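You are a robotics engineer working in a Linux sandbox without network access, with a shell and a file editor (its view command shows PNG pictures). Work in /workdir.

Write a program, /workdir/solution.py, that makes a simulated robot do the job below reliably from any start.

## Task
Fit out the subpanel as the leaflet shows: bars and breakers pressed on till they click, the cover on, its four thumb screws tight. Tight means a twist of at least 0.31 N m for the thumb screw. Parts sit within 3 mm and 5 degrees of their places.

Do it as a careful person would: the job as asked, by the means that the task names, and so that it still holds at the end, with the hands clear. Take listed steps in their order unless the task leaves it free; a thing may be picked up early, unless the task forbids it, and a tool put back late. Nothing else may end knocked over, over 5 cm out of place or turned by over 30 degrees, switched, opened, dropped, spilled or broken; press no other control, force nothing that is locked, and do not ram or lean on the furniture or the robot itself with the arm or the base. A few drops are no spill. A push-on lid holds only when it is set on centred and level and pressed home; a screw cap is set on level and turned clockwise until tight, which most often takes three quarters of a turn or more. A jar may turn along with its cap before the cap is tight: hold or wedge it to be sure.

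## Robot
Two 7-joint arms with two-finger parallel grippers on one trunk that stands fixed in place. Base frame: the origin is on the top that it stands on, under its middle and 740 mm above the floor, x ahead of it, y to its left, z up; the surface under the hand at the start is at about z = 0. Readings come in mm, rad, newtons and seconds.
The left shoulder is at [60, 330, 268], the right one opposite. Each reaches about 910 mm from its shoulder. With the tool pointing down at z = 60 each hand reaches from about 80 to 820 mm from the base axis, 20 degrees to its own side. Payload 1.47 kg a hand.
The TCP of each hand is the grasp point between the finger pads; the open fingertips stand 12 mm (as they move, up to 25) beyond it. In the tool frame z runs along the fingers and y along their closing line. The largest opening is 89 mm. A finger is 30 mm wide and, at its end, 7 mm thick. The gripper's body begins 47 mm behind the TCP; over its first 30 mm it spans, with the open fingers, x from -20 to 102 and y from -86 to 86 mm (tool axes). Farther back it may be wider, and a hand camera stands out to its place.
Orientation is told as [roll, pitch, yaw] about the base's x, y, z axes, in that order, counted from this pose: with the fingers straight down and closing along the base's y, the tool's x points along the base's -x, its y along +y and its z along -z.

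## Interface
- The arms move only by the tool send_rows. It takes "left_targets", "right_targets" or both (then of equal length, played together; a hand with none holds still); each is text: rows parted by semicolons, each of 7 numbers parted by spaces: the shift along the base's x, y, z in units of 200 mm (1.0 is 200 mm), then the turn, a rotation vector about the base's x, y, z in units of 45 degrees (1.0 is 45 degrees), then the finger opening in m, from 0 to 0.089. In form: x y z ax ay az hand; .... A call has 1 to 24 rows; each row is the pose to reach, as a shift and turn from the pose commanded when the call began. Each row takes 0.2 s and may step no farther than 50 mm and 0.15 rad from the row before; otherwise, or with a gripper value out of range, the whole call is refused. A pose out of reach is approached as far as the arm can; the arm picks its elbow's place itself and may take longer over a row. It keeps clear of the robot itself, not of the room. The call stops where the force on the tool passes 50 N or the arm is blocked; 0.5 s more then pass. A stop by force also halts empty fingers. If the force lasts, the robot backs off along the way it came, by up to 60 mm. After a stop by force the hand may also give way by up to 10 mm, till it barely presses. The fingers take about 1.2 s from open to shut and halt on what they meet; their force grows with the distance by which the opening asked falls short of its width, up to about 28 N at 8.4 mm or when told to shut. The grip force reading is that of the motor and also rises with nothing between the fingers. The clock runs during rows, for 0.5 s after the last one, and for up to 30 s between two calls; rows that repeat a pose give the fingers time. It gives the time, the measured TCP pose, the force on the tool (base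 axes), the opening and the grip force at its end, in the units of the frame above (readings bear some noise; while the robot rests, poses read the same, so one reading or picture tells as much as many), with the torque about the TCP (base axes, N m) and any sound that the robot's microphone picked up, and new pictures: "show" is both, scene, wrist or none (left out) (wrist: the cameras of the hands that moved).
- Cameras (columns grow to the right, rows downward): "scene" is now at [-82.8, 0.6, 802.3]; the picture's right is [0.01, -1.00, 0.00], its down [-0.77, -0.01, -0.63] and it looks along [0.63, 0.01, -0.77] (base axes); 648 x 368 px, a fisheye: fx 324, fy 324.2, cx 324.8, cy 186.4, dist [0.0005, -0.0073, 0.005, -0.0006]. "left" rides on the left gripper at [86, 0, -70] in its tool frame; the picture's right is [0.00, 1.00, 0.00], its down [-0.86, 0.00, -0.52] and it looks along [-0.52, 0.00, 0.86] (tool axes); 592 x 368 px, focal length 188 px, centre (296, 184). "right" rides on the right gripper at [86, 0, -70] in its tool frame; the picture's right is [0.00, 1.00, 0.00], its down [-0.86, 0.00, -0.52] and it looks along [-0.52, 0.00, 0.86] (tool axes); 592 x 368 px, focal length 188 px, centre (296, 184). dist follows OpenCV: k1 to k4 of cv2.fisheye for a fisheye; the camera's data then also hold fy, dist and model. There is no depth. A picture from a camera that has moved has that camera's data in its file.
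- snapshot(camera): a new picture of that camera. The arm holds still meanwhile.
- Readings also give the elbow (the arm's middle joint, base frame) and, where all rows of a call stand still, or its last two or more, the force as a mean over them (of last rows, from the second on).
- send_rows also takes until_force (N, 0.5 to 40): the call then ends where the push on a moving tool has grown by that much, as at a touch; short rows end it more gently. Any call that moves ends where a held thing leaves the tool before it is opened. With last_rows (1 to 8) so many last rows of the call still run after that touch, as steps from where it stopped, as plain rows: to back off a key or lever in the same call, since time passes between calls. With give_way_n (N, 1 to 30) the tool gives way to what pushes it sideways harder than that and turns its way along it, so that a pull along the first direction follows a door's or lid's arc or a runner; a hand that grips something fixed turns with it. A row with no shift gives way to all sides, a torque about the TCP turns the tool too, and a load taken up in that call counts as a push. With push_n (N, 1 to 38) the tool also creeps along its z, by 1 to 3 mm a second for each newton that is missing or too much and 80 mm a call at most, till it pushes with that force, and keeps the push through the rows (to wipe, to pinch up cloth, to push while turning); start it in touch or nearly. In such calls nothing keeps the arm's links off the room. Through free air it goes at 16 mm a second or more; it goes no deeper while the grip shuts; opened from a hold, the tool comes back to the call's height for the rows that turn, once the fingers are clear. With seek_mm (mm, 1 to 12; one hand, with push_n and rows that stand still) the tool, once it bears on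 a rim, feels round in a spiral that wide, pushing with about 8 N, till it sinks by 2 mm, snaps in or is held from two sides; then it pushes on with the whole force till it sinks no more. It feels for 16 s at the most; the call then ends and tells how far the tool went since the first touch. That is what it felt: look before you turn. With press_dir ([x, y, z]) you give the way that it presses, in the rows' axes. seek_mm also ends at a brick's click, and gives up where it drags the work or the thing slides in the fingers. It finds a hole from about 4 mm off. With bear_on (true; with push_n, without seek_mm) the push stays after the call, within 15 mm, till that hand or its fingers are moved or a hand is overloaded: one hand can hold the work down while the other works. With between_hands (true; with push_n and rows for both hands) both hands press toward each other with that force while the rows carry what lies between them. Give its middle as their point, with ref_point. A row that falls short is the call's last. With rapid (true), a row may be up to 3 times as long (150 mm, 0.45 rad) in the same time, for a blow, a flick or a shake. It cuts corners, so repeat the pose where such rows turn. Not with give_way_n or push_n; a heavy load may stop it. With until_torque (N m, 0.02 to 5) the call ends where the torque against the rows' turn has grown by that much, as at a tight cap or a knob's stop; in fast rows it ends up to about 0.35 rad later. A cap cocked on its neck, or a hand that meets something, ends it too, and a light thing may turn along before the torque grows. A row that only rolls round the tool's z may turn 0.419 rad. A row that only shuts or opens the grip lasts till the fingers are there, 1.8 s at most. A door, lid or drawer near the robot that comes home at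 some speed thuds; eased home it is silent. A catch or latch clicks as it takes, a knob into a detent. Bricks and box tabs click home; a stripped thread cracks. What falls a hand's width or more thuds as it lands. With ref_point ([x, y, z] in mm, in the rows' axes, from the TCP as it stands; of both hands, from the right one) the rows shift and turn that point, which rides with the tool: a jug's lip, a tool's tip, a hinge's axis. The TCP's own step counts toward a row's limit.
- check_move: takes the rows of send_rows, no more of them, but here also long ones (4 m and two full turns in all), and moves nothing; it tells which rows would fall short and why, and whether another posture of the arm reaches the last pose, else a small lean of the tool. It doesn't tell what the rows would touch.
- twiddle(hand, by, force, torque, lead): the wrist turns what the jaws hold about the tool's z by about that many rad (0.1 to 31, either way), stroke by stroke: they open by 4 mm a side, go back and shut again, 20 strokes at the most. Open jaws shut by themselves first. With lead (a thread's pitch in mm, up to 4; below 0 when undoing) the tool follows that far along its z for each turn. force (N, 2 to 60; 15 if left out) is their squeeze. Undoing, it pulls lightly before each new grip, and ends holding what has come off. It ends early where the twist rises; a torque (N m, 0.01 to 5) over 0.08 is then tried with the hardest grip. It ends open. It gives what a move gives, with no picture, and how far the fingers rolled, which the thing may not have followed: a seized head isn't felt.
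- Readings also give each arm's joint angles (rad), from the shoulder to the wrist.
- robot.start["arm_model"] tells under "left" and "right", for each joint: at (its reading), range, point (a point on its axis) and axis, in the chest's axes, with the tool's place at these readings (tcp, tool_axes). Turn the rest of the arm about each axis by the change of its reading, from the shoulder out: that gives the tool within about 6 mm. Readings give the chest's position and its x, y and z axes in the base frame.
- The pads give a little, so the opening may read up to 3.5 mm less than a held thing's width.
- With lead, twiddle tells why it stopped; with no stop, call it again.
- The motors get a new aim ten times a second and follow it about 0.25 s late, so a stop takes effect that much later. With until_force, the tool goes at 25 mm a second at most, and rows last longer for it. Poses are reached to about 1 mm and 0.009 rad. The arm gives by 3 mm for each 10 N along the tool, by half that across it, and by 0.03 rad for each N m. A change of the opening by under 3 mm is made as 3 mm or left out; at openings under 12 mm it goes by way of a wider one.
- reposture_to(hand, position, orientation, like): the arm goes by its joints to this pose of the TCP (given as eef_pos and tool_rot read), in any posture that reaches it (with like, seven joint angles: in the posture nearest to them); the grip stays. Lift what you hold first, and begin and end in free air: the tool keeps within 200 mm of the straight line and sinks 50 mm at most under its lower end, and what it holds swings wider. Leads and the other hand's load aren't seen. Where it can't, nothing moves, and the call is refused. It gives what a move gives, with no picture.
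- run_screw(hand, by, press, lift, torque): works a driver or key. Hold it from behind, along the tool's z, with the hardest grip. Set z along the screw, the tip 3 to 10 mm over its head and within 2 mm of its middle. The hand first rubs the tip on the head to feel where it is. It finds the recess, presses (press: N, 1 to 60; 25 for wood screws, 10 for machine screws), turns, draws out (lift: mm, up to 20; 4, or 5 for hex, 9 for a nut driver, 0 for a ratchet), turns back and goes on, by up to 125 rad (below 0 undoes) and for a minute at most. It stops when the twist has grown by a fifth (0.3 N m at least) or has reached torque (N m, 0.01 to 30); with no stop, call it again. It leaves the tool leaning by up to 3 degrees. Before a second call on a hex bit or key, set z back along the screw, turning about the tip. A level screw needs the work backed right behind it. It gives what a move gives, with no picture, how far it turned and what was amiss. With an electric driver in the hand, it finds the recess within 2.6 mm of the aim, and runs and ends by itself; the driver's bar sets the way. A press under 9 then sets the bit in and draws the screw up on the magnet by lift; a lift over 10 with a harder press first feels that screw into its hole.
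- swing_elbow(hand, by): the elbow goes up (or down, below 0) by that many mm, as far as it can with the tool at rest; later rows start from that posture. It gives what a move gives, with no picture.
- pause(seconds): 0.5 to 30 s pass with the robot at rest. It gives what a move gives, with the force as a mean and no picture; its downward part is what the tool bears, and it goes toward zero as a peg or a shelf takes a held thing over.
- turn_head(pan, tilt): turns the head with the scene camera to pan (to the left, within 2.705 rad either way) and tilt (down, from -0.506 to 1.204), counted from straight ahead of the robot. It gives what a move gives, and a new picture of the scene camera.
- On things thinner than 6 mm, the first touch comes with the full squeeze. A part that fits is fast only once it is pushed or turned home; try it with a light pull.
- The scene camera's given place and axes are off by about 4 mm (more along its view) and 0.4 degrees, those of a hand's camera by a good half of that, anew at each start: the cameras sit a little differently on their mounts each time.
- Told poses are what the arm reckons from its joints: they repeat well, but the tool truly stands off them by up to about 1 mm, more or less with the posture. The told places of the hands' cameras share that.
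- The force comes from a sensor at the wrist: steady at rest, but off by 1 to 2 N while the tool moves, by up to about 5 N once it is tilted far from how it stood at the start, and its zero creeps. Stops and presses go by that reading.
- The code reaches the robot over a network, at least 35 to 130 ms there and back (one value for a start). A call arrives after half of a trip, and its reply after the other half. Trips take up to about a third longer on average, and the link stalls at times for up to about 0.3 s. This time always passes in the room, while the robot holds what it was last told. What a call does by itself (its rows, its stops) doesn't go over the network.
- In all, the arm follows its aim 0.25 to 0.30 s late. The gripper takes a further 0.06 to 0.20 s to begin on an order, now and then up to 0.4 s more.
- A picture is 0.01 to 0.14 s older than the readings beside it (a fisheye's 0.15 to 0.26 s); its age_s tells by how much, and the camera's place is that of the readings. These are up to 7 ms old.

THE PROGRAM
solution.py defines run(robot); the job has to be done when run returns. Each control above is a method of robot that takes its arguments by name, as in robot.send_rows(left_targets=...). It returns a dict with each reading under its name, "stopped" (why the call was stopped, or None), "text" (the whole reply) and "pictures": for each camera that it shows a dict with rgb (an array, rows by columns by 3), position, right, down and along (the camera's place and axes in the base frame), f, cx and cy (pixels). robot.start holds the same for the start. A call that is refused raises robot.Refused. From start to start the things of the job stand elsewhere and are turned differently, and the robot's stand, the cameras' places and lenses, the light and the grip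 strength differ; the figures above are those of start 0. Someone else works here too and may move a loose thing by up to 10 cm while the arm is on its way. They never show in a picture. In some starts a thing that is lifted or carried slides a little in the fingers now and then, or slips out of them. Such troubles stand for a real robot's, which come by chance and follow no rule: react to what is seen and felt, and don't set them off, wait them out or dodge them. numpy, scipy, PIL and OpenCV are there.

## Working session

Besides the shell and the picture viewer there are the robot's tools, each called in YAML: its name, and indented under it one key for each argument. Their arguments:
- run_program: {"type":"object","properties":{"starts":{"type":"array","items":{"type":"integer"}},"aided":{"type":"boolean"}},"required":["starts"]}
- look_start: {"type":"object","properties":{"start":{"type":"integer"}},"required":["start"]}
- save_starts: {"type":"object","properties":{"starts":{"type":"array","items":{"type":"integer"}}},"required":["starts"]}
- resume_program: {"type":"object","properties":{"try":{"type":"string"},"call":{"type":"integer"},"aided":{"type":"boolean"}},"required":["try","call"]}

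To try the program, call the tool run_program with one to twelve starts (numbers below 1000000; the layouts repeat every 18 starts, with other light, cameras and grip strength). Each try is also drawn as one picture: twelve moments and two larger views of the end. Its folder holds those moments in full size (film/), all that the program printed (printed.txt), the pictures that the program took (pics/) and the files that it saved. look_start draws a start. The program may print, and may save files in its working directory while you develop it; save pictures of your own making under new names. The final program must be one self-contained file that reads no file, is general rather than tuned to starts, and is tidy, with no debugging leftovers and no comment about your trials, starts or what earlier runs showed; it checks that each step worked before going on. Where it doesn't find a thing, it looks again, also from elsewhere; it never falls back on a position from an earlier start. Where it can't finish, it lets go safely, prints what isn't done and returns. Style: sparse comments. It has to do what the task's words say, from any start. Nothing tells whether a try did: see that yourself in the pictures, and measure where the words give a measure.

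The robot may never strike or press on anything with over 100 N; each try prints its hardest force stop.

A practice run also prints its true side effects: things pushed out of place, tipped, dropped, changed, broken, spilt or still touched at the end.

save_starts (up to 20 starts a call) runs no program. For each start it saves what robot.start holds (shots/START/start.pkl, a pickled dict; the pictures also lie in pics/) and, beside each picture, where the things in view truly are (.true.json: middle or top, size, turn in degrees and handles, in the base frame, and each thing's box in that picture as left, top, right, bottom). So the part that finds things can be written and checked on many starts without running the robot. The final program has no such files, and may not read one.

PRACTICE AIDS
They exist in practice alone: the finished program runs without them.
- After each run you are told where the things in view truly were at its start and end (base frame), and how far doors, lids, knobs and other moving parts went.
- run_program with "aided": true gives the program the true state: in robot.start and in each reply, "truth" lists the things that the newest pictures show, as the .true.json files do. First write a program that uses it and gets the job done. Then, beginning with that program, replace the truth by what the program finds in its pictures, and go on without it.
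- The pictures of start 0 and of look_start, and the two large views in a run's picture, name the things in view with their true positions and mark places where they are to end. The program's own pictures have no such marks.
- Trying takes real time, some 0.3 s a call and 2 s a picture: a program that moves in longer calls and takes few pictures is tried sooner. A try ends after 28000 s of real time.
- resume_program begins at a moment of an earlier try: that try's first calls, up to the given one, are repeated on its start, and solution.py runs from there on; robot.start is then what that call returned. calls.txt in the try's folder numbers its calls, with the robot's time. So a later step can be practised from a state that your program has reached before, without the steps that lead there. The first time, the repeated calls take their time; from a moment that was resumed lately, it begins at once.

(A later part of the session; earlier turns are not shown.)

```bash
cd /workdir && cat src/d_view.py src/e_find.py
```

```text
# ---------------------------------------------------------------- pictures

LENS_DOUBT = np.array([3, 3, 5, 0.008, 0.008, 0.008, 0.012, 0.02, 1.5, 1.5])


class View:
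    """A hand camera's picture, with that camera's errors (place, axes, focal length, bulge, centre) and colour gains."""

    def __init__(self, picture, tool, opening, lens, gain):
        self.rgb = np.ascontiguousarray(picture["rgb"])
        self.img = cv2.GaussianBlur(self.rgb.astype(np.float32), (0, 0), 0.6)
        self.vivid = (2 * self.img - self.img.mean(2, keepdims=True))
        self.told = axes(picture["position"], np.array(picture["down"], float), picture["along"])
        self.f = picture["f"]
        self.centre = np.array([picture["cx"], picture["cy"]]) - 0.5
        self.size = self.rgb.shape[:2]
        self.tool, self.opening, self.lens, self.gain = tool, opening, lens, gain
        self.free = self.beside_gripper()

    def camera(self, lens=None):
        lens = self.lens if lens is None else lens
        return self.told @ frame(lens[:3], lens[3:6])

    @property
    def eye(self):
        return self.camera()[:3, 3]

    def within(self, room):
        """The same picture, with another frame as the room."""
        view = copy(self)
        view.told, view.tool = inv(room) @ self.told, inv(room) @ self.tool
        return view

    def project(self, points, lens=None):
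        lens = self.lens if lens is None else lens
        q = apply(inv(self.camera(lens)), points)
        flat = q[..., :2] / np.maximum(q[..., 2:], 5.0)
        bulge = 1 + lens[6] + lens[7] * np.minimum((flat ** 2).sum(-1, keepdims=True), 4)
        return self.centre + lens[8:10] + self.f * flat * bulge

    def rays(self, pixels):
        seen = (np.asarray(pixels, float) - self.centre - self.lens[8:10]) / self.f
        flat = seen
        for _ in range(4):
            flat = seen / (1 + self.lens[6] + self.lens[7] * (flat ** 2).sum(-1, keepdims=True))
        return unit(np.concatenate([flat, np.ones_like(flat[..., :1])], -1) @ self.camera()[:3, :3].T)

    def on_level(self, pixels, z):
        rays = self.rays(pixels)
        return self.eye + rays * ((z - self.eye[2]) / np.minimum(rays[..., 2:], -0.05))

    def beside_gripper(self):
        free = np.ones(self.size, np.uint8)
        tip, half = tip_reach(self.opening), self.opening / 2
        pad = corners((-16, half - 1, tip - 60), (16, half + 6, tip + 1))
        back = corners((-12, half, tip - 60), (12, half + 13, tip - 4))
        link = np.vstack([corners((-16, half, tip - 62), (16, half + 21, tip - 42)),
                          corners((-16, 10, -60), (16, 72 + half / 3, -46))])
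        for part, side in itertools.product((pad, back, link), (1, -1)):
            outline = self.project(apply(self.tool, part * [1, side, 1]))
            cv2.fillConvexPoly(free, cv2.convexHull(np.round(outline).astype(np.int32)), 0)
        free[305:] = 0
        free[:2] = free[:, :2] = free[:, -2:] = 0
        return free

    def beside(self, known, in_box):
        """Where the picture shows none of the known things; the board, and the box's floor with `in_box`, are left open."""
        free = self.free.copy()
        for shape, T in known:
            for hull in [] if shape is BOARD else [shape.points] if shape is BOX and not in_box else shape.hulls:
                outline = self.project(apply(T, hull)).clip(-2000, 2000)
                cv2.fillConvexPoly(free, cv2.convexHull(np.round(outline).astype(np.int32)), 0)
        return free

    def at(self, image, pixels):
        p = np.asarray(pixels, np.float32)
        flat = p.reshape(-1, 2)
        rows = -(-len(flat) // 1000)
        grid = np.resize(flat, (max(rows, 1), 1000, 2)) if len(flat) else np.zeros((1, 1, 2), np.float32)
        values = cv2.remap(image, grid, None, cv2.INTER_LINEAR, borderMode=cv2.BORDER_CONSTANT)
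        return values.reshape((-1,) + image.shape[2:])[:len(flat)].reshape(p.shape[:-1] + image.shape[2:])

    def shows(self, points):
        return self.at(self.free, self.project(points)) > 0

    def colours(self, points):
        return self.at(self.img, self.project(points)) * self.gain

    def outline(self, shape, T, others):
        """The shape's edge points that show here: indices, pixels, directions, normals and the darker side."""
        index = shape.seen(apply(inv(T), self.eye))
        points = apply(T, shape.rows[index, :3])
        keep = self.shows(points)
        for other, place in others:
            back = inv(place)
            keep[keep] = ~other.hides(apply(back, self.eye), apply(back, points[keep]), -0.5)
        index, points = index[keep], points[keep]
        pixels, ahead, dark = self.project(points + 0.1 * np.array([0 * points, shape.rows[index, 3:6], shape.rows[index, 12:15]]) @ T[:3, :3].T)
        along = unit(ahead - pixels)
        normal = along[:, ::-1] * [1, -1]
        return index, pixels, along, normal, ((dark - pixels) * normal).sum(1)

    @cached_property
    def bank(self):
        """Edge strength by direction: sixteen ways toward the darker side, then the same for either side."""
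        root = 40 * np.sqrt(self.vivid.clip(-100) + 200)
        gx, gy = (cv2.Sobel(root, cv2.CV_32F, *order, scale=1 / 8) for order in ((1, 0), (0, 1)))
        xx, xy, yy, sx, sy = (a.mean(2) for a in (gx * gx, gx * gy, gy * gy, gx, gy))
        either, falling = [], []
        for a in np.arange(8) * np.pi / 8:
            c, s = np.float32([np.cos(a), np.sin(a)])
            power = (c * c * xx + 2 * c * s * xy + s * s * yy).clip(0)
            strength = ramp(np.sqrt(power), 2, 12) * (power / (xx + yy + 0.01)) ** 2
            either.append(strength - 0.7 * cv2.blur(strength, (9, 9)))
            falling.append(c * sx + s * sy < 0)
        signed = [np.where(down == way, e, np.minimum(e, 0)) for way in (True, False) for e, down in zip(either, falling)]
        return (np.array(signed + either + either) * 127).astype(np.int8)

    def edges(self, shape, T, reach, others=()):
        """Pairs the shape's edge points with the picture's edges: indices, pixels, normals, strengths."""
        index, pixels, along, normal, darker = self.outline(shape, T, others)
        steps = np.arange(-np.ceil(reach) - 1, np.ceil(reach) + 1.1, 0.5)
        line = pixels[:, None] + steps[:, None] * normal[:, None]
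        profile = sum(self.at(self.vivid, line + k * along[:, None]) for k in (-1, 0, 1)) / 3
        change = (profile[:, 2:] - profile[:, :-2]) / np.sqrt(0.5 + (profile[:, 2:] + profile[:, :-2]).mean(2, keepdims=True) / 400)
        strength = np.sqrt((change ** 2).mean(2))
        strength[change.sum(2) * darker[:, None] > 1e-6] *= 0.1
        a, b, c = strength[:, :-2], strength[:, 1:-1], strength[:, 2:]
        steps = steps[2:-2]
        merit = np.where((b >= a) & (b > c), b, 0) * np.exp(-0.5 * (steps / (0.7 * reach)) ** 2)
        k, n = merit.argmax(1), np.arange(len(index))
        a, b, c = a[n, k], b[n, k], c[n, k]
        offset = steps[k] + 0.25 * np.clip((a - c) / np.minimum(a - 2 * b + c, -1e-6), -1, 1)
        return index, pixels + offset[:, None] * normal, normal, np.where(merit[n, k] > 0, b, 0)


class Fit(NamedTuple):
    pose: np.ndarray
    match: float
    evidence: float


def align(shape, T, views, span, others=()):
    """Slides a shape over a level grid, `span` mm each way, to where most of its edges find an edge."""
    grid = np.arange(-span, span + 0.1, max(1.5, span / 10))
    slides = np.array(list(itertools.product(grid, grid)))
    total, count = np.zeros(len(slides)), 1e-6
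    for view in views:
        index, pixels, _, normal, darker = view.outline(shape, T, others)
        way = normal * np.where(darker < 0, -1, 1)[:, None]
        layer = np.round(np.arctan2(way[:, 1], way[:, 0]) * 8 / np.pi).astype(int) % 16 + 16 * (abs(darker) < 1e-6)
        points = apply(T, shape.rows[index, :3])
        moved = pixels + np.tensordot(slides, view.project(points + np.eye(2, 3)[:, None]) - pixels, 1)
        u, v = ((moved[..., k] + 0.5).astype(int).clip(0, view.size[1 - k] - 1) for k in (0, 1))
        total += view.bank[layer, v, u] @ shape.rows[index, 16] / 127
        count += shape.rows[index, 16].sum()
    return Fit(shift(*slides[total.argmax()]) @ T, total.max() / count, total.max() - 0.15 * count)


def free_pose(start, dofs):
    """Poses near `start`: shifts x, y, z along the room's axes and turns a, b, c about them, u, v, w about its own."""
    def pose(values):
        v = dict.fromkeys("xyzabcuvw", 0.0) | dict(zip(dofs, values))
        T = about(start, start[:3, 3], frame(turn=np.array([v["a"], v["b"], v["c"]]) / 40))
        return shift(v["x"], v["y"], v["z"]) @ T @ frame(turn=np.array([v["u"], v["v"], v["w"]]) / 40)
    return pose


def fit(shape, start, views, dofs="xyzabc", reaches=(5, 3, 2, 1.5, 1.5), others=(), lens=None, hold=0.05):
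    """Moves a shape till its edges lie on the pictures' edges; `match` is the share of edges that then agree.

    With `lens`, the camera's errors are solved for as well, in place."""
    pose = free_pose(start, dofs)
    n = len(dofs)
    x = np.zeros(n) if lens is None else np.concatenate([np.zeros(n), lens / LENS_DOUBT])
    stiffness = np.concatenate([np.ones(n) * hold, np.full(len(x) - n, 3.0)])

    def misses(x, pairs):
        T = pose(x[:n])
        errors = None if lens is None else x[n:] * LENS_DOUBT
        return np.concatenate([((view.project(apply(T, shape.rows[index, :3]), errors) - pixels) * normal).sum(1)
                               for view, (index, pixels, normal, _) in zip(views, pairs)])

    for reach in reaches:
        pairs = [view.edges(shape, pose(x[:n]), reach, others) for view in views]
        strength = np.concatenate([pair[3] for pair in pairs])
        if len(strength) < 8:
            return Fit(start, 0.0, 0.0)
        weight = np.concatenate([shape.rows[pair[0], 16] for pair in pairs])
        trust = weight * np.clip((strength - 2) / 12, 0, 1)
        r = misses(x, pairs)
        if len(x):
            J = np.column_stack([(misses(x + d, pairs) - r) / 0.01 for d in 0.01 * np.eye(len(x))])
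            dx = np.zeros(len(x))
            for scale in (0.6, 0.4, 0.3):
                w = trust / (1 + ((r + J @ dx) / (scale * reach)) ** 2) ** 2
                dx = -np.linalg.solve(J.T @ (J * w[:, None]) + np.diag(stiffness), J.T @ (w * r) + stiffness * x)
            x, r = x + dx, r + J @ dx
        if lens is not None:
            lens[:] = x[n:] * LENS_DOUBT
    match = float((trust * np.exp(-0.5 * (r / 0.7) ** 2)).sum() / weight.sum())
    return Fit(pose(x[:n]), match, (match - 0.4) * weight.sum())



# ---------------------------------------------------------------- finding things

def chroma(rgb):
    rgb = rgb + 8
    return np.log(rgb[..., 0] / rgb[..., 1]), np.log(rgb[..., 2] / rgb[..., 1]), rgb.mean(-1)


def tone(rgb, name):
    """How well colours fit a material, from 0 to 1."""
    red, blue, light = chroma(rgb)
    plain = ramp(red, -0.09, -0.02) * ramp(red, 0.35, 0.25) * ramp(blue, -0.24, -0.14) * ramp(blue, 0.25, 0.15)
    return {"plain": lambda: plain,
            "grey": lambda: plain * ramp(light, 80, 120) * ramp(red - blue, 0.27, 0.18),
            "white": lambda: plain * ramp(light, 130, 180) * ramp(red - blue, 0.2, 0.1),
            "black": lambda: np.maximum(plain * ramp(light, 135, 90), ramp(light, 45, 30)),
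            "wood": lambda: ramp(red, -0.04, 0.02) * ramp(red, 0.35, 0.25) * ramp(red - blue, 0.16, 0.26) * ramp(light, 60, 90),
            "mat": lambda: ramp(red, 0.0, -0.06) * ramp(blue, 0.0, -0.08),
            "red": lambda: ramp(red, 0.3, 0.6) * ramp(blue, -0.4, -0.28),
            "green": lambda: ramp(red, -0.22, -0.45) * ramp(blue, 0, -0.15),
            "blue": lambda: ramp(blue, 0.15, 0.35),
            "copper": lambda: ramp(red - blue, 0.2, 0.6)}[name]().astype(np.float32)


def shade(shape, T, views, solid, name):
    """How well one solid of a shape shows that material."""
    hull = apply(T, shape.hulls[solid])
    if len(shape.hulls) == 1:
        # A bar's sides mirror what it lies on, so only its upper face tells.
        hull = hull[np.argsort(hull @ (T[:3, :3] @ np.round(T[2, :3] / abs(T[2, :3]).max() * 0.5001)))[4:]]
    points = np.vstack([hull.mean(0) + k * (hull - hull.mean(0)) for k in (0.25, 0.5, 0.75)])
    values = np.concatenate([tone(view.colours(points), name)[view.shows(points)] for view in views])
    return float(values.mean()) if len(values) else 0.0


class Plan:
    """A picture laid flat on one level, with the things already known blanked out."""

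    def __init__(self, view, level, step, known=(), in_box=False):
        self.step = step
        half = int(1.3 * (view.eye[2] - level) / step)
        grid = np.arange(-half, half + 1) * step
        self.points = np.dstack([*np.meshgrid(grid + view.eye[0], grid + view.eye[1]), np.full((len(grid),) * 2, level)])
        free = view.beside(known, in_box)
        self.shown = view.shows(self.points).astype(np.float32)
        self.open = (view.at(free, view.project(self.points)) > 0) & (self.points[..., 0] > 320) & (self.points[..., 0] < 790)
        self.rgb = view.colours(self.points).astype(np.float32)

    def tones(self, *names):
        return np.dstack([tone(self.rgb, name) * self.shown for name in names])

    def mean(self, image, size):
        return cv2.blur(image, tuple(int(v / self.step / 2) * 2 + 1 for v in size), borderType=cv2.BORDER_CONSTANT)

    def ring(self, image, inner, outer):
        a, b = np.prod(inner), np.prod(outer)
        return (self.mean(image, outer) * b - self.mean(image, inner) * a) / (b - a)

    def peaks(self, layers, measure, yaws, apart, least, most):
        """The best places and yaws for `measure`, which rates a pattern lying along x at each place."""
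        n = len(layers)
        best, turned = np.zeros((n, n), np.float32), np.zeros((n, n))
        for yaw in yaws:
            turn = cv2.getRotationMatrix2D(((n - 1) / 2,) * 2, float(yaw), 1)
            score = measure(*cv2.split(cv2.warpAffine(layers, turn, (n, n))))
            score = cv2.warpAffine(score, turn, (n, n), flags=cv2.INTER_LINEAR | cv2.WARP_INVERSE_MAP)
            turned[score > best] = yaw
            best = np.maximum(best, score)
        best *= self.open
        found = []
        while len(found) < most and best.max() > least:
            row, column = np.unravel_index(best.argmax(), best.shape)
            found.append((float(best[row, column]), self.points[row, column], turned[row, column]))
            cv2.circle(best, (int(column), int(row)), int(apart / self.step), 0, -1)
        return found


def best_fit(shape, guesses, views, span, dofs, reaches=(4, 3, 2, 1.5, 1.5), others=(), keep=3, hold=0.05):
    rough = sorted((align(shape, T, views, span, others) for T in guesses), key=lambda f: -f.evidence)
    fine = [fit(shape, f.pose, views, dofs, reaches, others, hold=hold) for f in rough[:keep]]
    return max(fine, key=lambda f: f.evidence, default=Fit(np.eye(4), 0.0, 0.0))


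def balance(view, box):
    """Sets a camera's colour gains so that the box's posts come out grey."""
    posts = apply(box, [(x + a, y + b, BOX_TOP) for x, y in SCREW_HOLES for a in (-8, 8) for b in (-8, 8)])
    grey = np.median(view.colours(posts[view.shows(posts)]), 0)
    view.gain *= grey.mean() / grey


def find_box(view):
    """Looks for the dark slot block in its grey tray; the box's x points away from the copper stabs."""
    plan = Plan(view, 15, 3)
    red, blue, light = chroma(plan.rgb)
    layers = np.dstack([ramp(light, 100, 60), ramp(np.hypot(red, blue), 0.35, 0.2)]) * plan.shown[..., None]

    def measure(dark, dull):
        return plan.mean(dark, (70, 250)) - plan.ring(dark, (95, 275), (170, 300)) + plan.mean(dull, (190, 320)) - 1
    marks = plan.peaks(layers.astype(np.float32), measure, range(0, 180, 4), 100, 0.05, 3)
    guesses = [frame(at * [1, 1, 0]) @ spin(Z, yaw + more) for _, at, yaw in marks for more in range(-8, 9, 2)]
    found = best_fit(BOX, guesses, [view], 36, "xyc")
    if found.match < 0.5:
        return None
    stabs = np.array([(x, (n - 4.5) * SLOT_PITCH + y, 18) for n in range(10) for x in (-29, -25, -21) for y in (-2, 0, 2)])
    return max((found.pose, found.pose @ spin(Z, 180)), key=lambda T: tone(view.colours(apply(T, stabs)), "copper").sum())


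def find_cover(views, known, level=20, guesses=()):
    guesses = list(guesses)
    for view in views:
        plan = Plan(view, level, 3, known)

        def measure(grey):
            return (plan.ring(grey, (60, 270), (190, 320)) - 0.5 * plan.mean(grey, (36, 240))
                    - plan.ring(grey, (215, 345), (250, 380)))
        guesses += [frame(at) @ spin(Z, yaw) for _, at, yaw in plan.peaks(plan.tones("grey"), measure, range(0, 180, 3), 40, 0.2, 2)]
    found = best_fit(COVER, guesses, views, 15, "xyzabc", (10, 8, 6, 4, 3, 2, 1.5), known)
    return found.pose if found.match > 0.5 else None


def find_board(views, known):
    """The board, with its x toward the row of screw holes."""
    guesses = []
    for view in views:
        plan = Plan(view, BOARD_TOP, 3)

        def measure(wood, black):
            return plan.mean(wood + 0.7 * black, 2 * BOARD_HALF) - plan.ring(wood, 2 * BOARD_HALF + 8, 2 * BOARD_HALF + 45)
        for _, at, yaw in plan.peaks(plan.tones("wood", "black"), measure, range(-45, 46, 3), 20, 0.3, 3):
            guesses.append(frame(at * [1, 1, 0]) @ spin(Z, yaw))
    found = best_fit(BOARD, guesses, views, 20, "xyc", (8, 6, 4, 3, 2, 1.5), known)
    return found.pose if found.match > 0.45 else None


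def seeds(kind, view, known, in_box=False):
    """Places in a picture where a part of this kind may be: (score, point on the line of sight, yaw)."""
    if kind == "screw":
        plan = Plan(view, 22, 2, known, in_box)

        def measure(black):
            return plan.mean(black, (16, 16)) - 0.8 * plan.ring(black, (36, 36), (50, 50))
        return plan.peaks(plan.tones("black"), measure, [0], 22, 0.25, 8)
    if kind in BAR_PLACES:
        plan = Plan(view, 22, 2, known, in_box)
        vivid = 2 * plan.rgb - plan.rgb.mean(2, keepdims=True)
        metal = (1 - plan.tones("mat", "wood").max(2)) * ramp(plan.rgb.mean(2), 35, 60)

        def measure(*layers):
            image, metal, free = np.dstack(layers[:3]), layers[3], cv2.erode(layers[4], np.ones((3, 3)))
            gx, gy = (np.linalg.norm(cv2.Sobel(image, -1, *order), axis=2) for order in ((1, 0), (0, 1)))
            side = cv2.dilate(plan.mean(ramp(gy - 1.5 * gx, 15, 120) * free, (80, 2)), np.ones((3, 1)))
            end = cv2.dilate(plan.mean(ramp(gx - gy, 15, 120) * free, (2, 10)), np.ones((1, 9)))
            sides = np.minimum(np.roll(side, 4, 0), np.roll(side, -4, 0))
            ends = np.roll(end, 22, 1) + np.roll(end, -22, 1)
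            return sides * (0.3 + 0.35 * ends) * (0.2 + 0.8 * plan.mean(metal * free, (84, 10)))
        layers = np.dstack([vivid, metal, plan.open]).astype(np.float32)
        return plan.peaks(layers, measure, range(0, 180, 4), 25, 0.08, 4)
    plan = Plan(view, 68, 2, known, in_box)
    wide = 2 * SHAPES[kind].hulls[2][:, 1].max()

    def measure(colour, black):
        return (plan.mean(colour, (44, wide)) - plan.ring(colour, (56, wide + 12), (76, wide + 32))
                + 0.3 * plan.ring(black, (46, wide), (72, wide)) * (plan.mean(colour, (44, wide)) > 0.2))
    return plan.peaks(plan.tones(kind, "black"), measure, range(0, 180, 15), 30, 0.25, 5)


def rests_at(kind, view, point, yaw, levels, usual):
    """Resting poses of a part that would show at this point of a picture: the usual ones, or all of them."""
    shape, ray, level = SHAPES[kind], point - view.eye, np.eye(4)
    around = [spin(Z, yaw + a) for a in range(0, 360, 15)]
    if kind in BAR_PLACES:
        along = spin(Z, yaw)[:3, 0]
        poses = [shift(z=z) @ axes((0, 0, 0), along, Z) for z in levels]
        for rise in (-0.6, -0.4, -0.2, 0.2, 0.4, 0.6):
            y = unit(along + rise * ray / ray[2])
            poses.append(resting(shape, axes((0, 0, 0), y, Z - y * y[2])))
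        if not usual:
            poses = [shift(z=z) @ resting(shape, a @ spin(X, 90)) for a in around[:6] for z in levels]
    elif kind == "screw":
        turns = [level, spin(Y, 180)] + [a @ spin(Y, tilt) for a in around[::3] for tilt in (56, 90)]
        poses = [shift(z=z) @ resting(shape, turn) for turn in turns for z in levels]
        poses += [shift(z=z - SHANK) for z in levels if z > SHANK]
    else:
        rests = [level] if usual else [spin(X, 90), spin(X, -90), spin(Y, 90), spin(Y, -90)]
        poses = [shift(z=z) @ resting(shape, a @ rest) for a in around for rest in rests for z in levels]
    middle = shape.hulls[2 if kind in COLOURS else 0].mean(0)
    return [frame(view.eye + ray * (apply(T, middle)[2] - view.eye[2]) / ray[2] - apply(T, middle)) @ T for T in poses]


def squared_up(kind, T, levels):
    """The pose stood square on the nearest level, where it nearly is so."""
    shape = SHAPES[kind]
    k = abs(T[2, :3]).argmax()
    up = T[:3, k] * np.sign(T[2, k])
    if angle(up, Z) > 10 or (kind == "screw" and k != 2):
        return None
    T = about(T, shape.middle(T), frame(turn=unit(np.cross(up, Z)) * angle(up, Z) * DEG))
    sunk = [0, SHANK, BOX_TOP + COVER_THICK - SCREW_REST] if kind == "screw" and T[2, 2] > 0 else [0]
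    gaps = np.subtract.outer(levels, sunk).ravel() - apply(T, shape.points)[:, 2].min()
    gap = gaps[abs(gaps).argmin()]
    return shift(z=gap) @ T if abs(gap) < 3 else None


def settle(kind, poses, views, span, others, levels, guess=None):
    """The best of these poses after fitting; the part is taken to tilt only where the pictures insist."""
    shape = SHAPES[kind]
    if kind in BAR_PLACES:
        found = best_fit(BARE_BAR, poses, views, span, "xyzcu", others=others, keep=4)
        middle = shape.middle(np.eye(4))
        rolls = [found.pose @ about(np.eye(4), middle, spin(Y, roll)) for roll in (0, 90, 180, 270)]
        fits = [fit(shape, T, views, "xyzabc", (2, 2, 1.5, 1.5), others) for T in rolls]
        # On end, its faces look much alike: it is taken to face as it was set down.
        stood = guess is not None and abs(guess[2, 1]) > 0.9
        found = max(fits, key=lambda f: f.evidence + 30 * (stood and angle(f.pose[:3, 2], guess[:3, 2]) < 30))
    else:
        found = best_fit(shape, poses, views, span, "xyzc", others=others, keep=5, hold=(0.05, 0.05, 6 if kind == "screw" else 1, 0.05))
        if found.match < 0.3:
            return found
        tilted = fit(shape, found.pose, views, "xyzabc", (3, 2, 1.5, 1.5), others)
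        found = tilted if tilted.match > found.match + (0.06 if kind == "screw" else 0.02) else found
    square = squared_up(kind, found.pose, levels)
    if square is None:
        return found
    square = fit(shape, square, views, "xyc", (2, 2, 1.5, 1.5), others)
    return square if square.match > found.match - 0.1 else found


def plausible(kind, found, views, others, guess=None):
    shape = SHAPES[kind]
    expected = guess is not None and norm(shape.middle(found.pose) - shape.middle(guess)) < 6
    points = apply(found.pose, shape.points)
    core = apply(found.pose, shape.hulls[0].mean(0) + 0.6 * (shape.hulls[0] - shape.hulls[0].mean(0)))
    if found.match < (0.38 if expected else 0.42 if kind == "screw" else 0.5) or not -5 < points[:, 2].min() < 90:
        return False
    if any(other.holds(apply(inv(T), core), -1).mean() > 0.2 for other, T in others):
        return False
    if kind in BAR_PLACES:
        copper, wood, mat = (shade(shape, found.pose, views, 0, name) for name in ("copper", "wood", "mat"))
        return wood + mat < 0.65 and (copper > 0.35) == (kind == "copper")
    if kind == "screw":
        return shade(shape, found.pose, views, 0, "black") > 0.5
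    return shade(shape, found.pose, views, 2, kind) > 0.12 and shade(shape, found.pose, views, 1, "black") > 0.25


def nearby(known, point):
    return [(shape, T) for shape, T in known if norm((T[:3, 3] - point)[:2]) < 100 + abs(shape.points).max()]


def find_parts(kind, count, views, known, levels_at, guess=None, in_box=False):
    """Up to `count` poses of loose parts of this kind; `guess` is a pose to try first."""
    shape, found = SHAPES[kind], []
    marks = sorted(((*seed, view) for view in views for seed in seeds(kind, view, known, in_box)), key=lambda seed: -seed[0])
    marks = marks[:6 + 4 * count]
    if guess is not None:
        marks.insert(0, (np.inf, apply(guess, shape.hulls[2 if kind in COLOURS else 0].mean(0)), heading(guess[:3, 1]), views[0]))
    for usual, (score, point, yaw, view) in itertools.product((True, False)[:1 + (kind != "screw")], marks):
        sure = [f.pose for f in found if f.match > 0.58]
        if len(sure) >= count:
            break
        if any(shape.hides(apply(inv(T), view.eye), apply(inv(T), [2 * point - view.eye]), 4)[0] for T in sure):
            continue
        near = sorted((v for v in views if v.shows(point)), key=lambda v: norm(v.eye - point))[:3]
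        others, levels = nearby(known, point), levels_at(point)
        poses = rests_at(kind, view, point, yaw, levels, usual) + [guess] * (score == np.inf)
        best = settle(kind, poses, near, 9 if kind == "screw" else 16, others, levels, guess) if near else Fit(np.eye(4), 0.0, 0.0)
        if plausible(kind, best, near, others, guess):
            rivals = [f for f in found if norm(shape.middle(f.pose) - shape.middle(best.pose)) < 22]
            if all(f.match < best.match for f in rivals):
                found = [f for f in found if all(f is not rival for rival in rivals)] + [best]
    return [f.pose for f in sorted(found, key=lambda f: -f.match)[:count]]


def in_hand(kind, grasp, view):
    """The tool's pose on a held part, as the picture shows it; the part can only slide down or turn between the pads."""
    line = view.tool[:3, 1]
    room = axes(apply(view.tool, (tip_reach(view.opening) - 4) * Z), line, line * line[2] - Z)
    shape, views, start = SHAPES[kind], [view.within(room)], inv(room) @ view.tool @ inv(grasp)
    dofs, turns = ("xz", [0]) if kind == "screw" else ("xzb", [0, -10, 10])

    def merit(slide, turn):
        T = shift(z=slide) @ spin(Y, turn) @ start
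        seen = fit(shape, T, views, dofs, (3, 2, 1.5, 1.5), hold=[8, 1 if slide else 8, 4][:len(dofs)])
        aside, down = (seen.pose @ inv(start))[[0, 2], 3]
        return seen.match - 0.02 * aside ** 2 - 0.02 * min(abs(down), 3) - 0.08 * bool(turn), seen.pose
    best, pose = max((merit(slide, turn) for slide, turn in itertools.product((0, 3, 5, 7), turns)), key=lambda pair: pair[0])
    return inv(room @ pose) @ view.tool if best > 0.3 else grasp
```

```bash
cd /workdir && cat src/f_hand.py src/g_plan.py
```

```text
# ---------------------------------------------------------------- hands

UPPER_ARM, FOREARM, WRIST = np.array([(52.5, 0, 293), (-77.5, 0, 342.5), (-76, 0, 246.8)])
CLEAR = 104.0  # everything on the table stays under this height
STILL = (0, 0, 0)


class Trouble(Exception):
    """A step did not go as planned."""


class Slipped(Trouble):
    """A held thing has left the fingers."""


@cache
def finger_points(width, opening):
    """The room that the fingers sweep between two openings, in the tool's frame."""
    tip = tip_reach(width)
    one = np.vstack([surface((-15, width / 2, tip - 9), (15, opening / 2 + 7.3, tip), 3.8),
                     surface((-15, width / 2, tip - 40), (15, opening / 2 + 13, tip - 9), 5)])
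    return np.vstack([one, one * [1, -1, 1]])


@cache
def body_points(opening):
    tip, link, knuckle = tip_reach(opening), opening / 2 + 26, 54 + 0.38 * opening
    blocks = [((-12, -link, tip - 53), (12, link, tip - 42), 10), ((-10, -knuckle, -75), (10, knuckle, tip - 56), 12),
              ((-23, -53, -90), (23, 53, -46), 12), ((-33, -54, -190), (33, 54, -90), 22),
              ((60, -17, -100), (103, 17, -64), 12), ((-56, -20, -119), (-33, 20, -82), 14),
              ((-50, -50, -300), (50, 50, -190), 34)]
    return np.vstack([surface(*block) for block in blocks])


class Hand:
    def __init__(self, robot, name, shared):
        self.robot, self.name, self.shared = robot, name, shared
        self.side = 1 if name == "left" else -1
        self.shoulder = np.array([60.0, 330.0 * self.side, 268.0])
        self.mirror = np.resize([-self.side, 1], 7)
        # Rolling the upper arm turns the shoulder's housing away from the leaflet's stand.
        self.swivel = 22 * DEG * self.side
        self.lens, self.gain = np.zeros(len(LENS_DOUBT)), np.ones(3)
        self.asked = 89.0
        self.load, self.width = np.zeros((0, 3)), 0.0

    def call(self, control, **arguments):
        try:
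            reply = getattr(self.robot, control)(**arguments)
        except self.robot.Refused as why:
            raise Trouble(f"{control} was refused: {why}")
        self.shared.update(reply)
        heard = "".join(line for line in reply["text"].splitlines() if line.startswith("heard"))
        self.shared["latched"] += heard.count("snap") + heard.count("click") - heard.count("pop")
        return reply

    @property
    def pose(self):
        turn = Rotation.from_euler("xyz", self.shared[self.name + "_tool_rot"]).as_rotvec()
        return frame(self.shared[self.name + "_eef_pos"], turn) @ spin(Y, 180)

    @property
    def at(self):
        return self.pose[:3, 3]

    @property
    def opening(self):
        return self.shared[self.name + "_opening"]

    @property
    def force(self):
        return np.array(self.shared[self.name + "_ft_force"], float)

    @property
    def joints(self):
        return np.array(self.shared[self.name + "_joint angles"]) / DEG * self.mirror

    def posture(self, poses):
        """For tool poses, with the elbow up: the wrist's place and the joint angles in degrees."""
        x, z = poses[..., :3, 0], poses[..., :3, 2]
        wrist = foot = poses[..., :3, 3] - WRIST[2] * z
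        kink = np.arctan2(UPPER_ARM[0], UPPER_ARM[2]) - np.arctan2(FOREARM[0], FOREARM[2])
        for _ in range(7):
            way = wrist - self.shoulder
            elbow = np.pi + kink - corner(norm(UPPER_ARM), norm(FOREARM), np.linalg.norm(way, axis=-1))
            ahead = UPPER_ARM[0] + FOREARM[0] * np.cos(elbow) + FOREARM[2] * np.sin(elbow)
            along = UPPER_ARM[2] - FOREARM[0] * np.sin(elbow) + FOREARM[2] * np.cos(elbow)
            reach = np.hypot(way[..., 0], way[..., 1])
            aside = np.arcsin((ahead * np.sin(self.swivel) / reach).clip(-1, 1))
            pan = np.arctan2(way[..., 1], way[..., 0]) - aside
            shoulder = np.arctan2(reach * np.cos(aside), way[..., 2]) - np.arctan2(ahead * np.cos(self.swivel), along)
            out = blend(X, Y, pan)
            upper = blend(Z, out, shoulder)
            front = blend(blend(out, -Z, shoulder), np.cross(Z, out), self.swivel)
            forearm = blend(upper, front, elbow)
            offset = unit(forearm - z * dot(forearm, z)[..., None])
            wrist = foot + WRIST[0] * offset
        roll, bend = turn_about(forearm, np.cross(upper, front), np.cross(forearm, z)), np.arccos(dot(forearm, z).clip(-1, 1))
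        return wrist, np.stack([pan, shoulder, 0 * pan + self.swivel, elbow, roll, bend, turn_about(z, offset, x)], -1) / DEG

    def tool_at(self, joints):
        T = frame(self.shoulder)
        for axis, degrees, link in zip((Z, Y) * 4, joints, (0, 0, UPPER_ARM, FOREARM, 0, WRIST, 0)):
            T = T @ spin(axis, degrees) @ frame(link)
        return T @ spin(Z, 180)

    def strain(self, poses):
        """Above 1 where a joint would be near its limit, or the upper arm or the wrist near the leaflet's stand."""
        wrist, joints = self.posture(poses)
        pan, shoulder, _, elbow, roll, bend, twist = np.moveaxis(joints, -1, 0)
        stoop = 1 + (shoulder - np.interp(-self.side * pan, [5, 20, 35, 55], [44, 49, 50, 56])) / 150
        low = (stand_height(wrist[..., 0] - 110) + 70) / np.maximum(wrist[..., 2], 1)
        return np.max([stoop, 1 + (52 - elbow) / 200, elbow / 155, abs(roll) / 105, abs(bend - 82) / 60, abs(twist) / 148, low], 0)

    def within_reach(self, T):
        inward = unit((self.shoulder - T[:3, 3]) * [1, 1, 0])
        poses = np.array([frame(k * inward) @ T for k in range(0, 200, 10)])
        return poses[self.strain(poses).clip(0.98).argmin()]

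    def move(self, control, **arguments):
        """Tells why a moving call was stopped, if it was."""
        stopped = self.call(control, **arguments)["stopped"]
        if len(self.load) and ("left the tool" in (stopped or "") or self.opening < 0.5 * self.width):
            self.load = self.load[:0]
            raise Slipped("it slipped out of the fingers")
        if "arm was blocked" in (stopped or ""):
            self.call("swing_elbow", hand=self.name, by=80)
            raise Trouble(f"the {self.name} arm met something")
        return stopped

    def rows(self, shifts, opening=None, **options):
        self.asked = self.asked if opening is None else float(np.clip(opening, 0, 89))
        text = ";".join(" ".join(f"{v:.6f}" for v in (*np.array(way) / 200, *STILL, self.asked / 1000)) for way in shifts)
        return self.move("send_rows", **{self.name + "_targets": text}, **options)

    def slide(self, way, step=25.0, opening=None, **options):
        n = int(np.clip(np.ceil(norm(way) / step), 1, 24))
        return self.rows([np.array(way, float) * (i + 1) / n for i in range(n)], opening, **options)

    def ease_to(self, height, step=2.0, force=4.0):
        """Goes gently down or up till the TCP is at this height; tells whether it met something first."""
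        way = height - self.at[2]
        legs = int(np.ceil(abs(way) / (24 * step)))
        return any(self.slide(way / legs * Z, step, until_force=force) for _ in range(legs))

    def swing(self, T):
        """Goes straight by the joints to a pose, in the planned posture."""
        turn = Rotation.from_matrix((T @ spin(Y, 180))[:3, :3]).as_euler("xyz")
        like = self.posture(T)[1] * self.mirror * DEG
        stopped = self.move("reposture_to", hand=self.name, position=list(T[:3, 3]), orientation=list(turn), like=list(like))
        if stopped or norm(self.at - T[:3, 3]) > 4:
            raise Trouble(f"the {self.name} hand does not get to {np.round(T[:3, 3])}")

    def too_low(self, T):
        """By how much a pose has to be lifted for the gripper and its load to be above everything."""
        return max(0, CLEAR - apply(T, np.vstack([finger_points(0, 40), body_points(60), self.load]))[:, 2].min())

    def rise(self, step=25.0):
        if self.too_low(self.pose) > 3:
            self.slide(self.too_low(self.pose) * Z, step)

    def travel(self, T, opening=None):
        """Goes up, over everything and carefully down to a pose."""
        self.rise()
        above = shift(z=self.too_low(T)) @ T
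        for _ in range(4):
            poses = [self.tool_at(joints) for joints in np.linspace(self.joints, self.posture(above)[1], 11)]
            dip = max(map(self.too_low, poses))
            if dip < 6:
                break
            self.swing(shift(z=dip + 10) @ poses[5])
        self.swing(above)
        if opening is not None and abs(opening - self.asked) > 1:
            self.grip(opening)
        if above[2, 3] - T[2, 3] > 3 and self.ease_to(T[2, 3], 5, 6):
            raise Trouble(f"the {self.name} hand met something on its way down")

    def unwind(self):
        """Takes the arm to its waiting place, with the elbow up and the wrist in the middle of its range."""
        if self.at[2] < 320:
            self.slide((0, 0, 330 - self.at[2]), 40)
        self.swing(pointing_down((450, 330 * self.side, 330), 180))

    def park(self):
        T = pointing_down((420, 470 * self.side, 280), 150 * self.side)
        if norm(self.at - T[:3, 3]) > 20:
            self.travel(T)

    def press(self, lowest, most=46.0):
        """Presses down in steps till a click is heard; the arm's sideways creep under load is steered against."""
        out, rest, latched = unit((self.at - self.shoulder) * [1, 1, 0]), self.force, self.shared["latched"]
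        for _ in range(16):
            load = self.force - rest
            if self.shared["latched"] > latched or self.force[2] > most - 1.5 or self.at[2] < lowest:
                break
            depth = min(5.0, 0.6 * (most - self.force[2]))
            if self.slide(-depth * (Z + 0.27 * out * (load[2] > 1)) + 0.2 * load * [1, 1, 0]):
                break

    def seek(self):
        self.rows([STILL] * 2, push_n=5, seek_mm=3, press_dir=[0, 0, -1])

    def grip(self, opening):
        self.rows([STILL], opening)

    def hold(self, shape, grasp):
        self.load, self.width = apply(inv(grasp), shape.points), self.opening

    def release(self, opening):
        self.load = self.load[:0]
        self.grip(opening)

    def look(self):
        picture = self.call("snapshot", camera=self.name)["pictures"][self.name]
        return View(picture, self.pose, self.opening, self.lens, self.gain)


# ---------------------------------------------------------------- planning grasps

MARGINS = (0.5, 1.5, 3.0, 5.0, 8.0)
CROWDING = np.array([np.inf, 30, 12, 4, 1, 0])
MOST_LEAN, MOST_SLOPE, MOST_DROP = 68, 28, 16.0
AWKWARD = 240


class Relief:
    """The height of things, seen from above on a millimetre grid."""

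    CORNER, SIZE = np.array([100, -1000]), np.array([800, 2000])

    def __init__(self, things):
        self.height = np.zeros(self.SIZE, np.float32)
        self.height += stand_height(self.CORNER[0] + np.arange(self.SIZE[0]))[:, None]
        for shape, T in things:
            for (normals, offsets), hull in zip(shape.solids, shape.hulls):
                cells = self.cells(apply(T, hull))
                window = tuple(slice(c.min(), c.max() + 1) for c in cells)
                xy = np.moveaxis(np.mgrid[window], 0, -1) + self.CORNER
                normals = normals @ T[:3, :3].T
                up = np.where(abs(normals[:, 2]) < 1e-6, 1e-6, normals[:, 2])
                z = (offsets + normals @ T[:3, 3] - xy @ normals[:, :2].T) / up
                top, bottom = z[..., up > 0].min(-1), z[..., up < 0].max(-1)
                self.height[window] = np.maximum(self.height[window], np.where(top > bottom, top, 0))

    def cells(self, points):
        return tuple((points[..., k] - self.CORNER[k] + 0.5).astype(int).clip(0, self.SIZE[k] - 1) for k in (0, 1))

    @cached_property
    def layers(self):
        discs = [cv2.getStructuringElement(cv2.MORPH_ELLIPSE, (2 * int(margin) + 1,) * 2) for margin in MARGINS]
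        return [cv2.dilate(self.height, disc) + margin / 2 for disc, margin in zip(discs, MARGINS)]

    def margins_kept(self, poses, points):
        placed = points @ poses[:, :3, :3].transpose(0, 2, 1) + poses[:, None, :3, 3]
        cells = self.cells(placed)
        return sum((placed[..., 2] > layer[cells]).all(1).astype(int) for layer in self.layers)

    def crowding(self, poses, width, opening):
        """A cost for how near the gripper comes to things on its way straight down to these poses."""
        fingers = self.margins_kept(poses, finger_points(width, opening))
        return np.where(self.margins_kept(poses, body_points(opening)) >= 4, CROWDING[fingers], np.inf)

    def levels(self, point):
        """The heights of the main flat faces around a point."""
        row, column = self.cells(np.asarray(point))
        patch = self.height[max(row - 40, 0):row + 41, max(column - 40, 0):column + 41]
        heights, counts = np.unique(patch.round(1), return_counts=True)
        return [float(heights[k]) for k in np.argsort(-counts)[:3] if counts[k] > 150] or [0.0]

    def room(self, points):
        """How far the surface stays flat and low around each point."""
        flats = [(abs(self.height - level) < 1).astype(np.uint8) for level in (0, BOARD_TOP)]
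        return sum(cv2.distanceTransform(flat, cv2.DIST_L2, 3)[self.cells(points)] for flat in flats)


class Part:
    def __init__(self, kind, pose):
        self.kind, self.shape, self.pose = kind, SHAPES[kind], pose
        self.sure = kind in COLOURS and self.turns_needed == 0
        self.failed, self.doubted = [], False

    @property
    def middle(self):
        return self.shape.middle(self.pose)

    @property
    def turns_needed(self):
        """How many quarter turns in the fingers it takes to stand it upright."""
        tilt = angle(self.pose[:3, 2], Z)
        if tilt < 45:
            return 0
        return 1 if (abs(self.pose[2, 1]) > 0.7 if self.kind in BAR_PLACES else tilt < 135) else 2

    def is_at(self, goal):
        turned = self.kind in COLOURS and angle(self.pose[:3, 0], goal[:3, 0]) > 6
        way = self.pose[:3, 3] - goal[:3, 3]
        return norm(way[:2]) < 2.5 and abs(way[2]) < 4.5 and angle(self.pose[:3, 2], Z) < 10 and not turned

    def pinches(self):
        """Where it can be pinched: point, closing line, width and a cost, in its own frame."""
        if self.kind == "screw":
            level = heading(np.cross(self.pose[2, :3], Z))
            height, width = (3.5, 5) if self.turns_needed == 2 else (21.5, 25)
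            return [((0, 0, height), spin(Z, level + a)[:3, 0], width, 0) for a in range(0, 180, 15)] + [((0, 0, 14.1), Z, 28, 10)]
        if self.kind in BAR_PLACES:
            return [((0, y, 5.8), line, 12, abs(y) / 8) for y in (0, -17, 17, -34, 34) for line in (X, Z)]
        wide = round(2 * self.shape.hulls[2][:, 1].max())
        sides = [((x, 0, z), Y, wide, 6) for x, z in ((0, 50), (0, 26), (-24, 26), (24, 26))]
        return [((0, 0, 47), X, 44, 0), ((0, 0, 53), X, 44, 25), ((0, 0, 26), X, 73, 8)] + sides

    def grasps(self):
        """Sets of tool poses in its frame that differ in how deep and how far aside they take it: poses, costs, width."""
        aside, bite = np.array(list(itertools.product((0, -4, 4, -8, 8, -12, 12), (3, 4, 5, 7)))).T
        for point, line, width, cost in self.pinches():
            if abs(90 - angle(self.pose[:3, :3] @ line, Z)) > MOST_SLOPE:
                continue
            offsets = np.array([shift(x, 0, z - tip_reach(width)) for x, z in zip(aside, bite)])
            for side, turn in itertools.product((1, -1), np.arange(0, 360, 7.5)):
                along = spin(line, turn)[:3, :3] @ (X if line[2] else Z)
                if angle(self.pose[:3, :3] @ along, -Z) < MOST_LEAN:
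                    yield axes(point, side * line, along) @ offsets, cost + (aside / 4) ** 2 + 2 * (7 - bite), width

    def rests(self, turns):
        """Its resting attitudes that are this many quarter turns from upright."""
        if self.kind == "screw":
            rolls = range(0, 180, 30) if self.turns_needed == 2 else [heading(self.pose[2, :2]) + 180]
            return [[], [spin(Y, 90) @ spin(Z, -roll) for roll in rolls], [spin(Y, 180)]][turns]
        about_x, about_y = ([spin(axis, a) for a in (90, -90)] for axis in (X, Y))
        return ([[np.eye(4)], about_x, about_y] if self.kind in BAR_PLACES else [[np.eye(4)], about_x + about_y, []])[turns]


class Move(NamedTuple):
    cost: float
    hand: Hand
    grasp: np.ndarray
    width: float
    opening: float
    target: np.ndarray
    release: float


def effort(hand, poses, lift, leaning=1.0):
    """A cost for leaning the tool and stretching the arm, at these poses and `lift` above them."""
    lean, slope = np.arccos(-poses[..., 2, 2].clip(-1, 1)) / DEG, np.arcsin(abs(poses[..., 2, 1]).clip(0, 1)) / DEG
    cost = np.where((lean < MOST_LEAN) & (slope < MOST_SLOPE), leaning * ((lean / 15) ** 2 + ramp(lean, 2, 6)) + (slope / 8) ** 2, np.inf)
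    some = np.isfinite(cost)
    strain = np.maximum(hand.strain(poses[some]), hand.strain(shift(z=lift) @ poses[some]))
    cost[some] += np.where(strain > 1.06, np.inf, np.interp(strain, [0.85, 1, 1.002, 1.06], [0, 6, 150, 250]))
    return cost


def roomiest(relief, poses, width, openings):
    """For each pose, the cost of the better opening, and that opening."""
    costs = np.array([relief.crowding(poses, width, width + more) + extra for more, extra in openings])
    return costs.min(0), width + np.array(openings)[costs.argmin(0), 0]


def clearance(relief, T, move):
    """How far above a pose the tool has to stop for the fingers to stay off the things beside it."""
    lifts = np.arange(-3, MOST_DROP + 5, 0.5)
    kept = relief.margins_kept(np.array([shift(z=lift) @ T for lift in lifts]), finger_points(move.width, move.release))
    return lifts[(kept >= 2).argmax()] + 0.7


def plan_move(hand, part, targets, extras, here, there, limit):
    """The cheapest grasp, under `limit`, with which this hand takes a part to one of the target poses."""
    sets = list(part.grasps())
    if not sets or not len(targets):
        return None
    lifts = [CLEAR - apply(T, part.shape.points)[:, 2].min() for T in (part.pose, targets[0])]
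    central = np.array([poses[1] for poses, _, _ in sets])
    picking = effort(hand, part.pose @ central, lifts[0])
    for T in part.failed:
        picking += 20 * np.exp(-((part.pose @ central - T)[:, :3, :3] ** 2).sum((1, 2)) / 0.4)
    putting = effort(hand, targets @ central[:, None], lifts[1], 2.5 if part.kind == "screw" else 1.2) + extras
    bounds = picking + putting.min(1) + [costs.min() for _, costs, _ in sets]
    own, best = Relief([(part.shape, part.pose)]), None
    for k in np.argsort(bounds):
        if bounds[k] >= limit:
            break
        grasps, costs, width = sets[k]
        picks = part.pose @ grasps
        crowding, openings = roomiest(here, picks, width, ((12, 0), (6, 6)))
        clear = own.margins_kept(picks, np.vstack([finger_points(width + 12, width + 12), body_points(width)])) >= 2
        clear &= [not part.shape.holds(apply(grasp, finger_points(width + 2, width + 6)), 0.5).any() for grasp in grasps]
        costs = np.where(clear, picking[k] + costs + crowding, np.inf)
        for t in np.argsort(putting[k])[:10]:
            some = np.flatnonzero(costs + putting[k, t] < limit)
            if len(some):
                crowding, releases = roomiest(there, targets[t] @ grasps[some], width, ((10, 0), (5, 2)))
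                totals = costs[some] + putting[k, t] + crowding
                g = totals.argmin()
                if totals[g] < limit:
                    limit = totals[g]
                    best = Move(limit, hand, grasps[some[g]], width, openings[some[g]], targets[t], releases[g])
    return best


def pushes(hand, shape, pose, lengths, spread, fixed, relief):
    """Ways to slide a thing over the table, clear of `fixed`, with shut fingertips: cost, first tool pose and travel."""
    points, middle = apply(pose, shape.points), shape.middle(pose)
    low, high = points.min(0), points.max(0)
    core = np.mgrid[tuple(slice(a, b, 3) for a, b in zip(low, high))].reshape(3, -1).T
    core = core[shape.holds(apply(inv(pose), core), -1.5)]
    for length, turn in itertools.product(lengths, (0, 180, 90, 270, 45, 135, 225, 315)[:8 if spread == 1 else 4]):
        way = spin(Z, heading(pose[:3, 1]) + turn)[:3, 0]
        slides = np.arange(0, length + 6, 5)[:, None] * way
        swept = core + slides[:, None]
        blocked = (fixed.height[fixed.cells(swept)] > np.maximum(core[:, 2], stand_height(swept[..., 0] - 1)) + 1).any()
        if blocked or middle[0] + length * way[0] > max(680, middle[0] + 5):
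            continue
        choices = []
        for (yaw, half, asides), height in itertools.product(((0, 15, (0, -3, 3, -5, 5)), (90, 13, (0, -6, 6, -11, 11))), (0.3, 0.5)):
            behind = middle + (dot(points - middle, way).min() - half - 5) * way
            behind[2] = low[2] + height * min(high[2] - low[2], 26)
            for aside, flip, lean in itertools.product(asides, (0, 180), (0, -11, 11, -22, 22)):
                T = frame(behind + spread * aside * np.cross(Z, way)) @ spin(way, lean) @ pointing_down(tip_reach(0) * Z, heading(way) + yaw + flip)
                poses = np.array([frame(slide) @ T for slide in slides[::2]])
                choices.append(((relief.crowding(poses, 0, 0) + effort(hand, poses, CLEAR)).max() + abs(aside) + 8 * height, T))
        cost, T = min(choices, key=lambda choice: choice[0])
        if cost < np.inf:
            yield cost + length / 3, T, length * way
```

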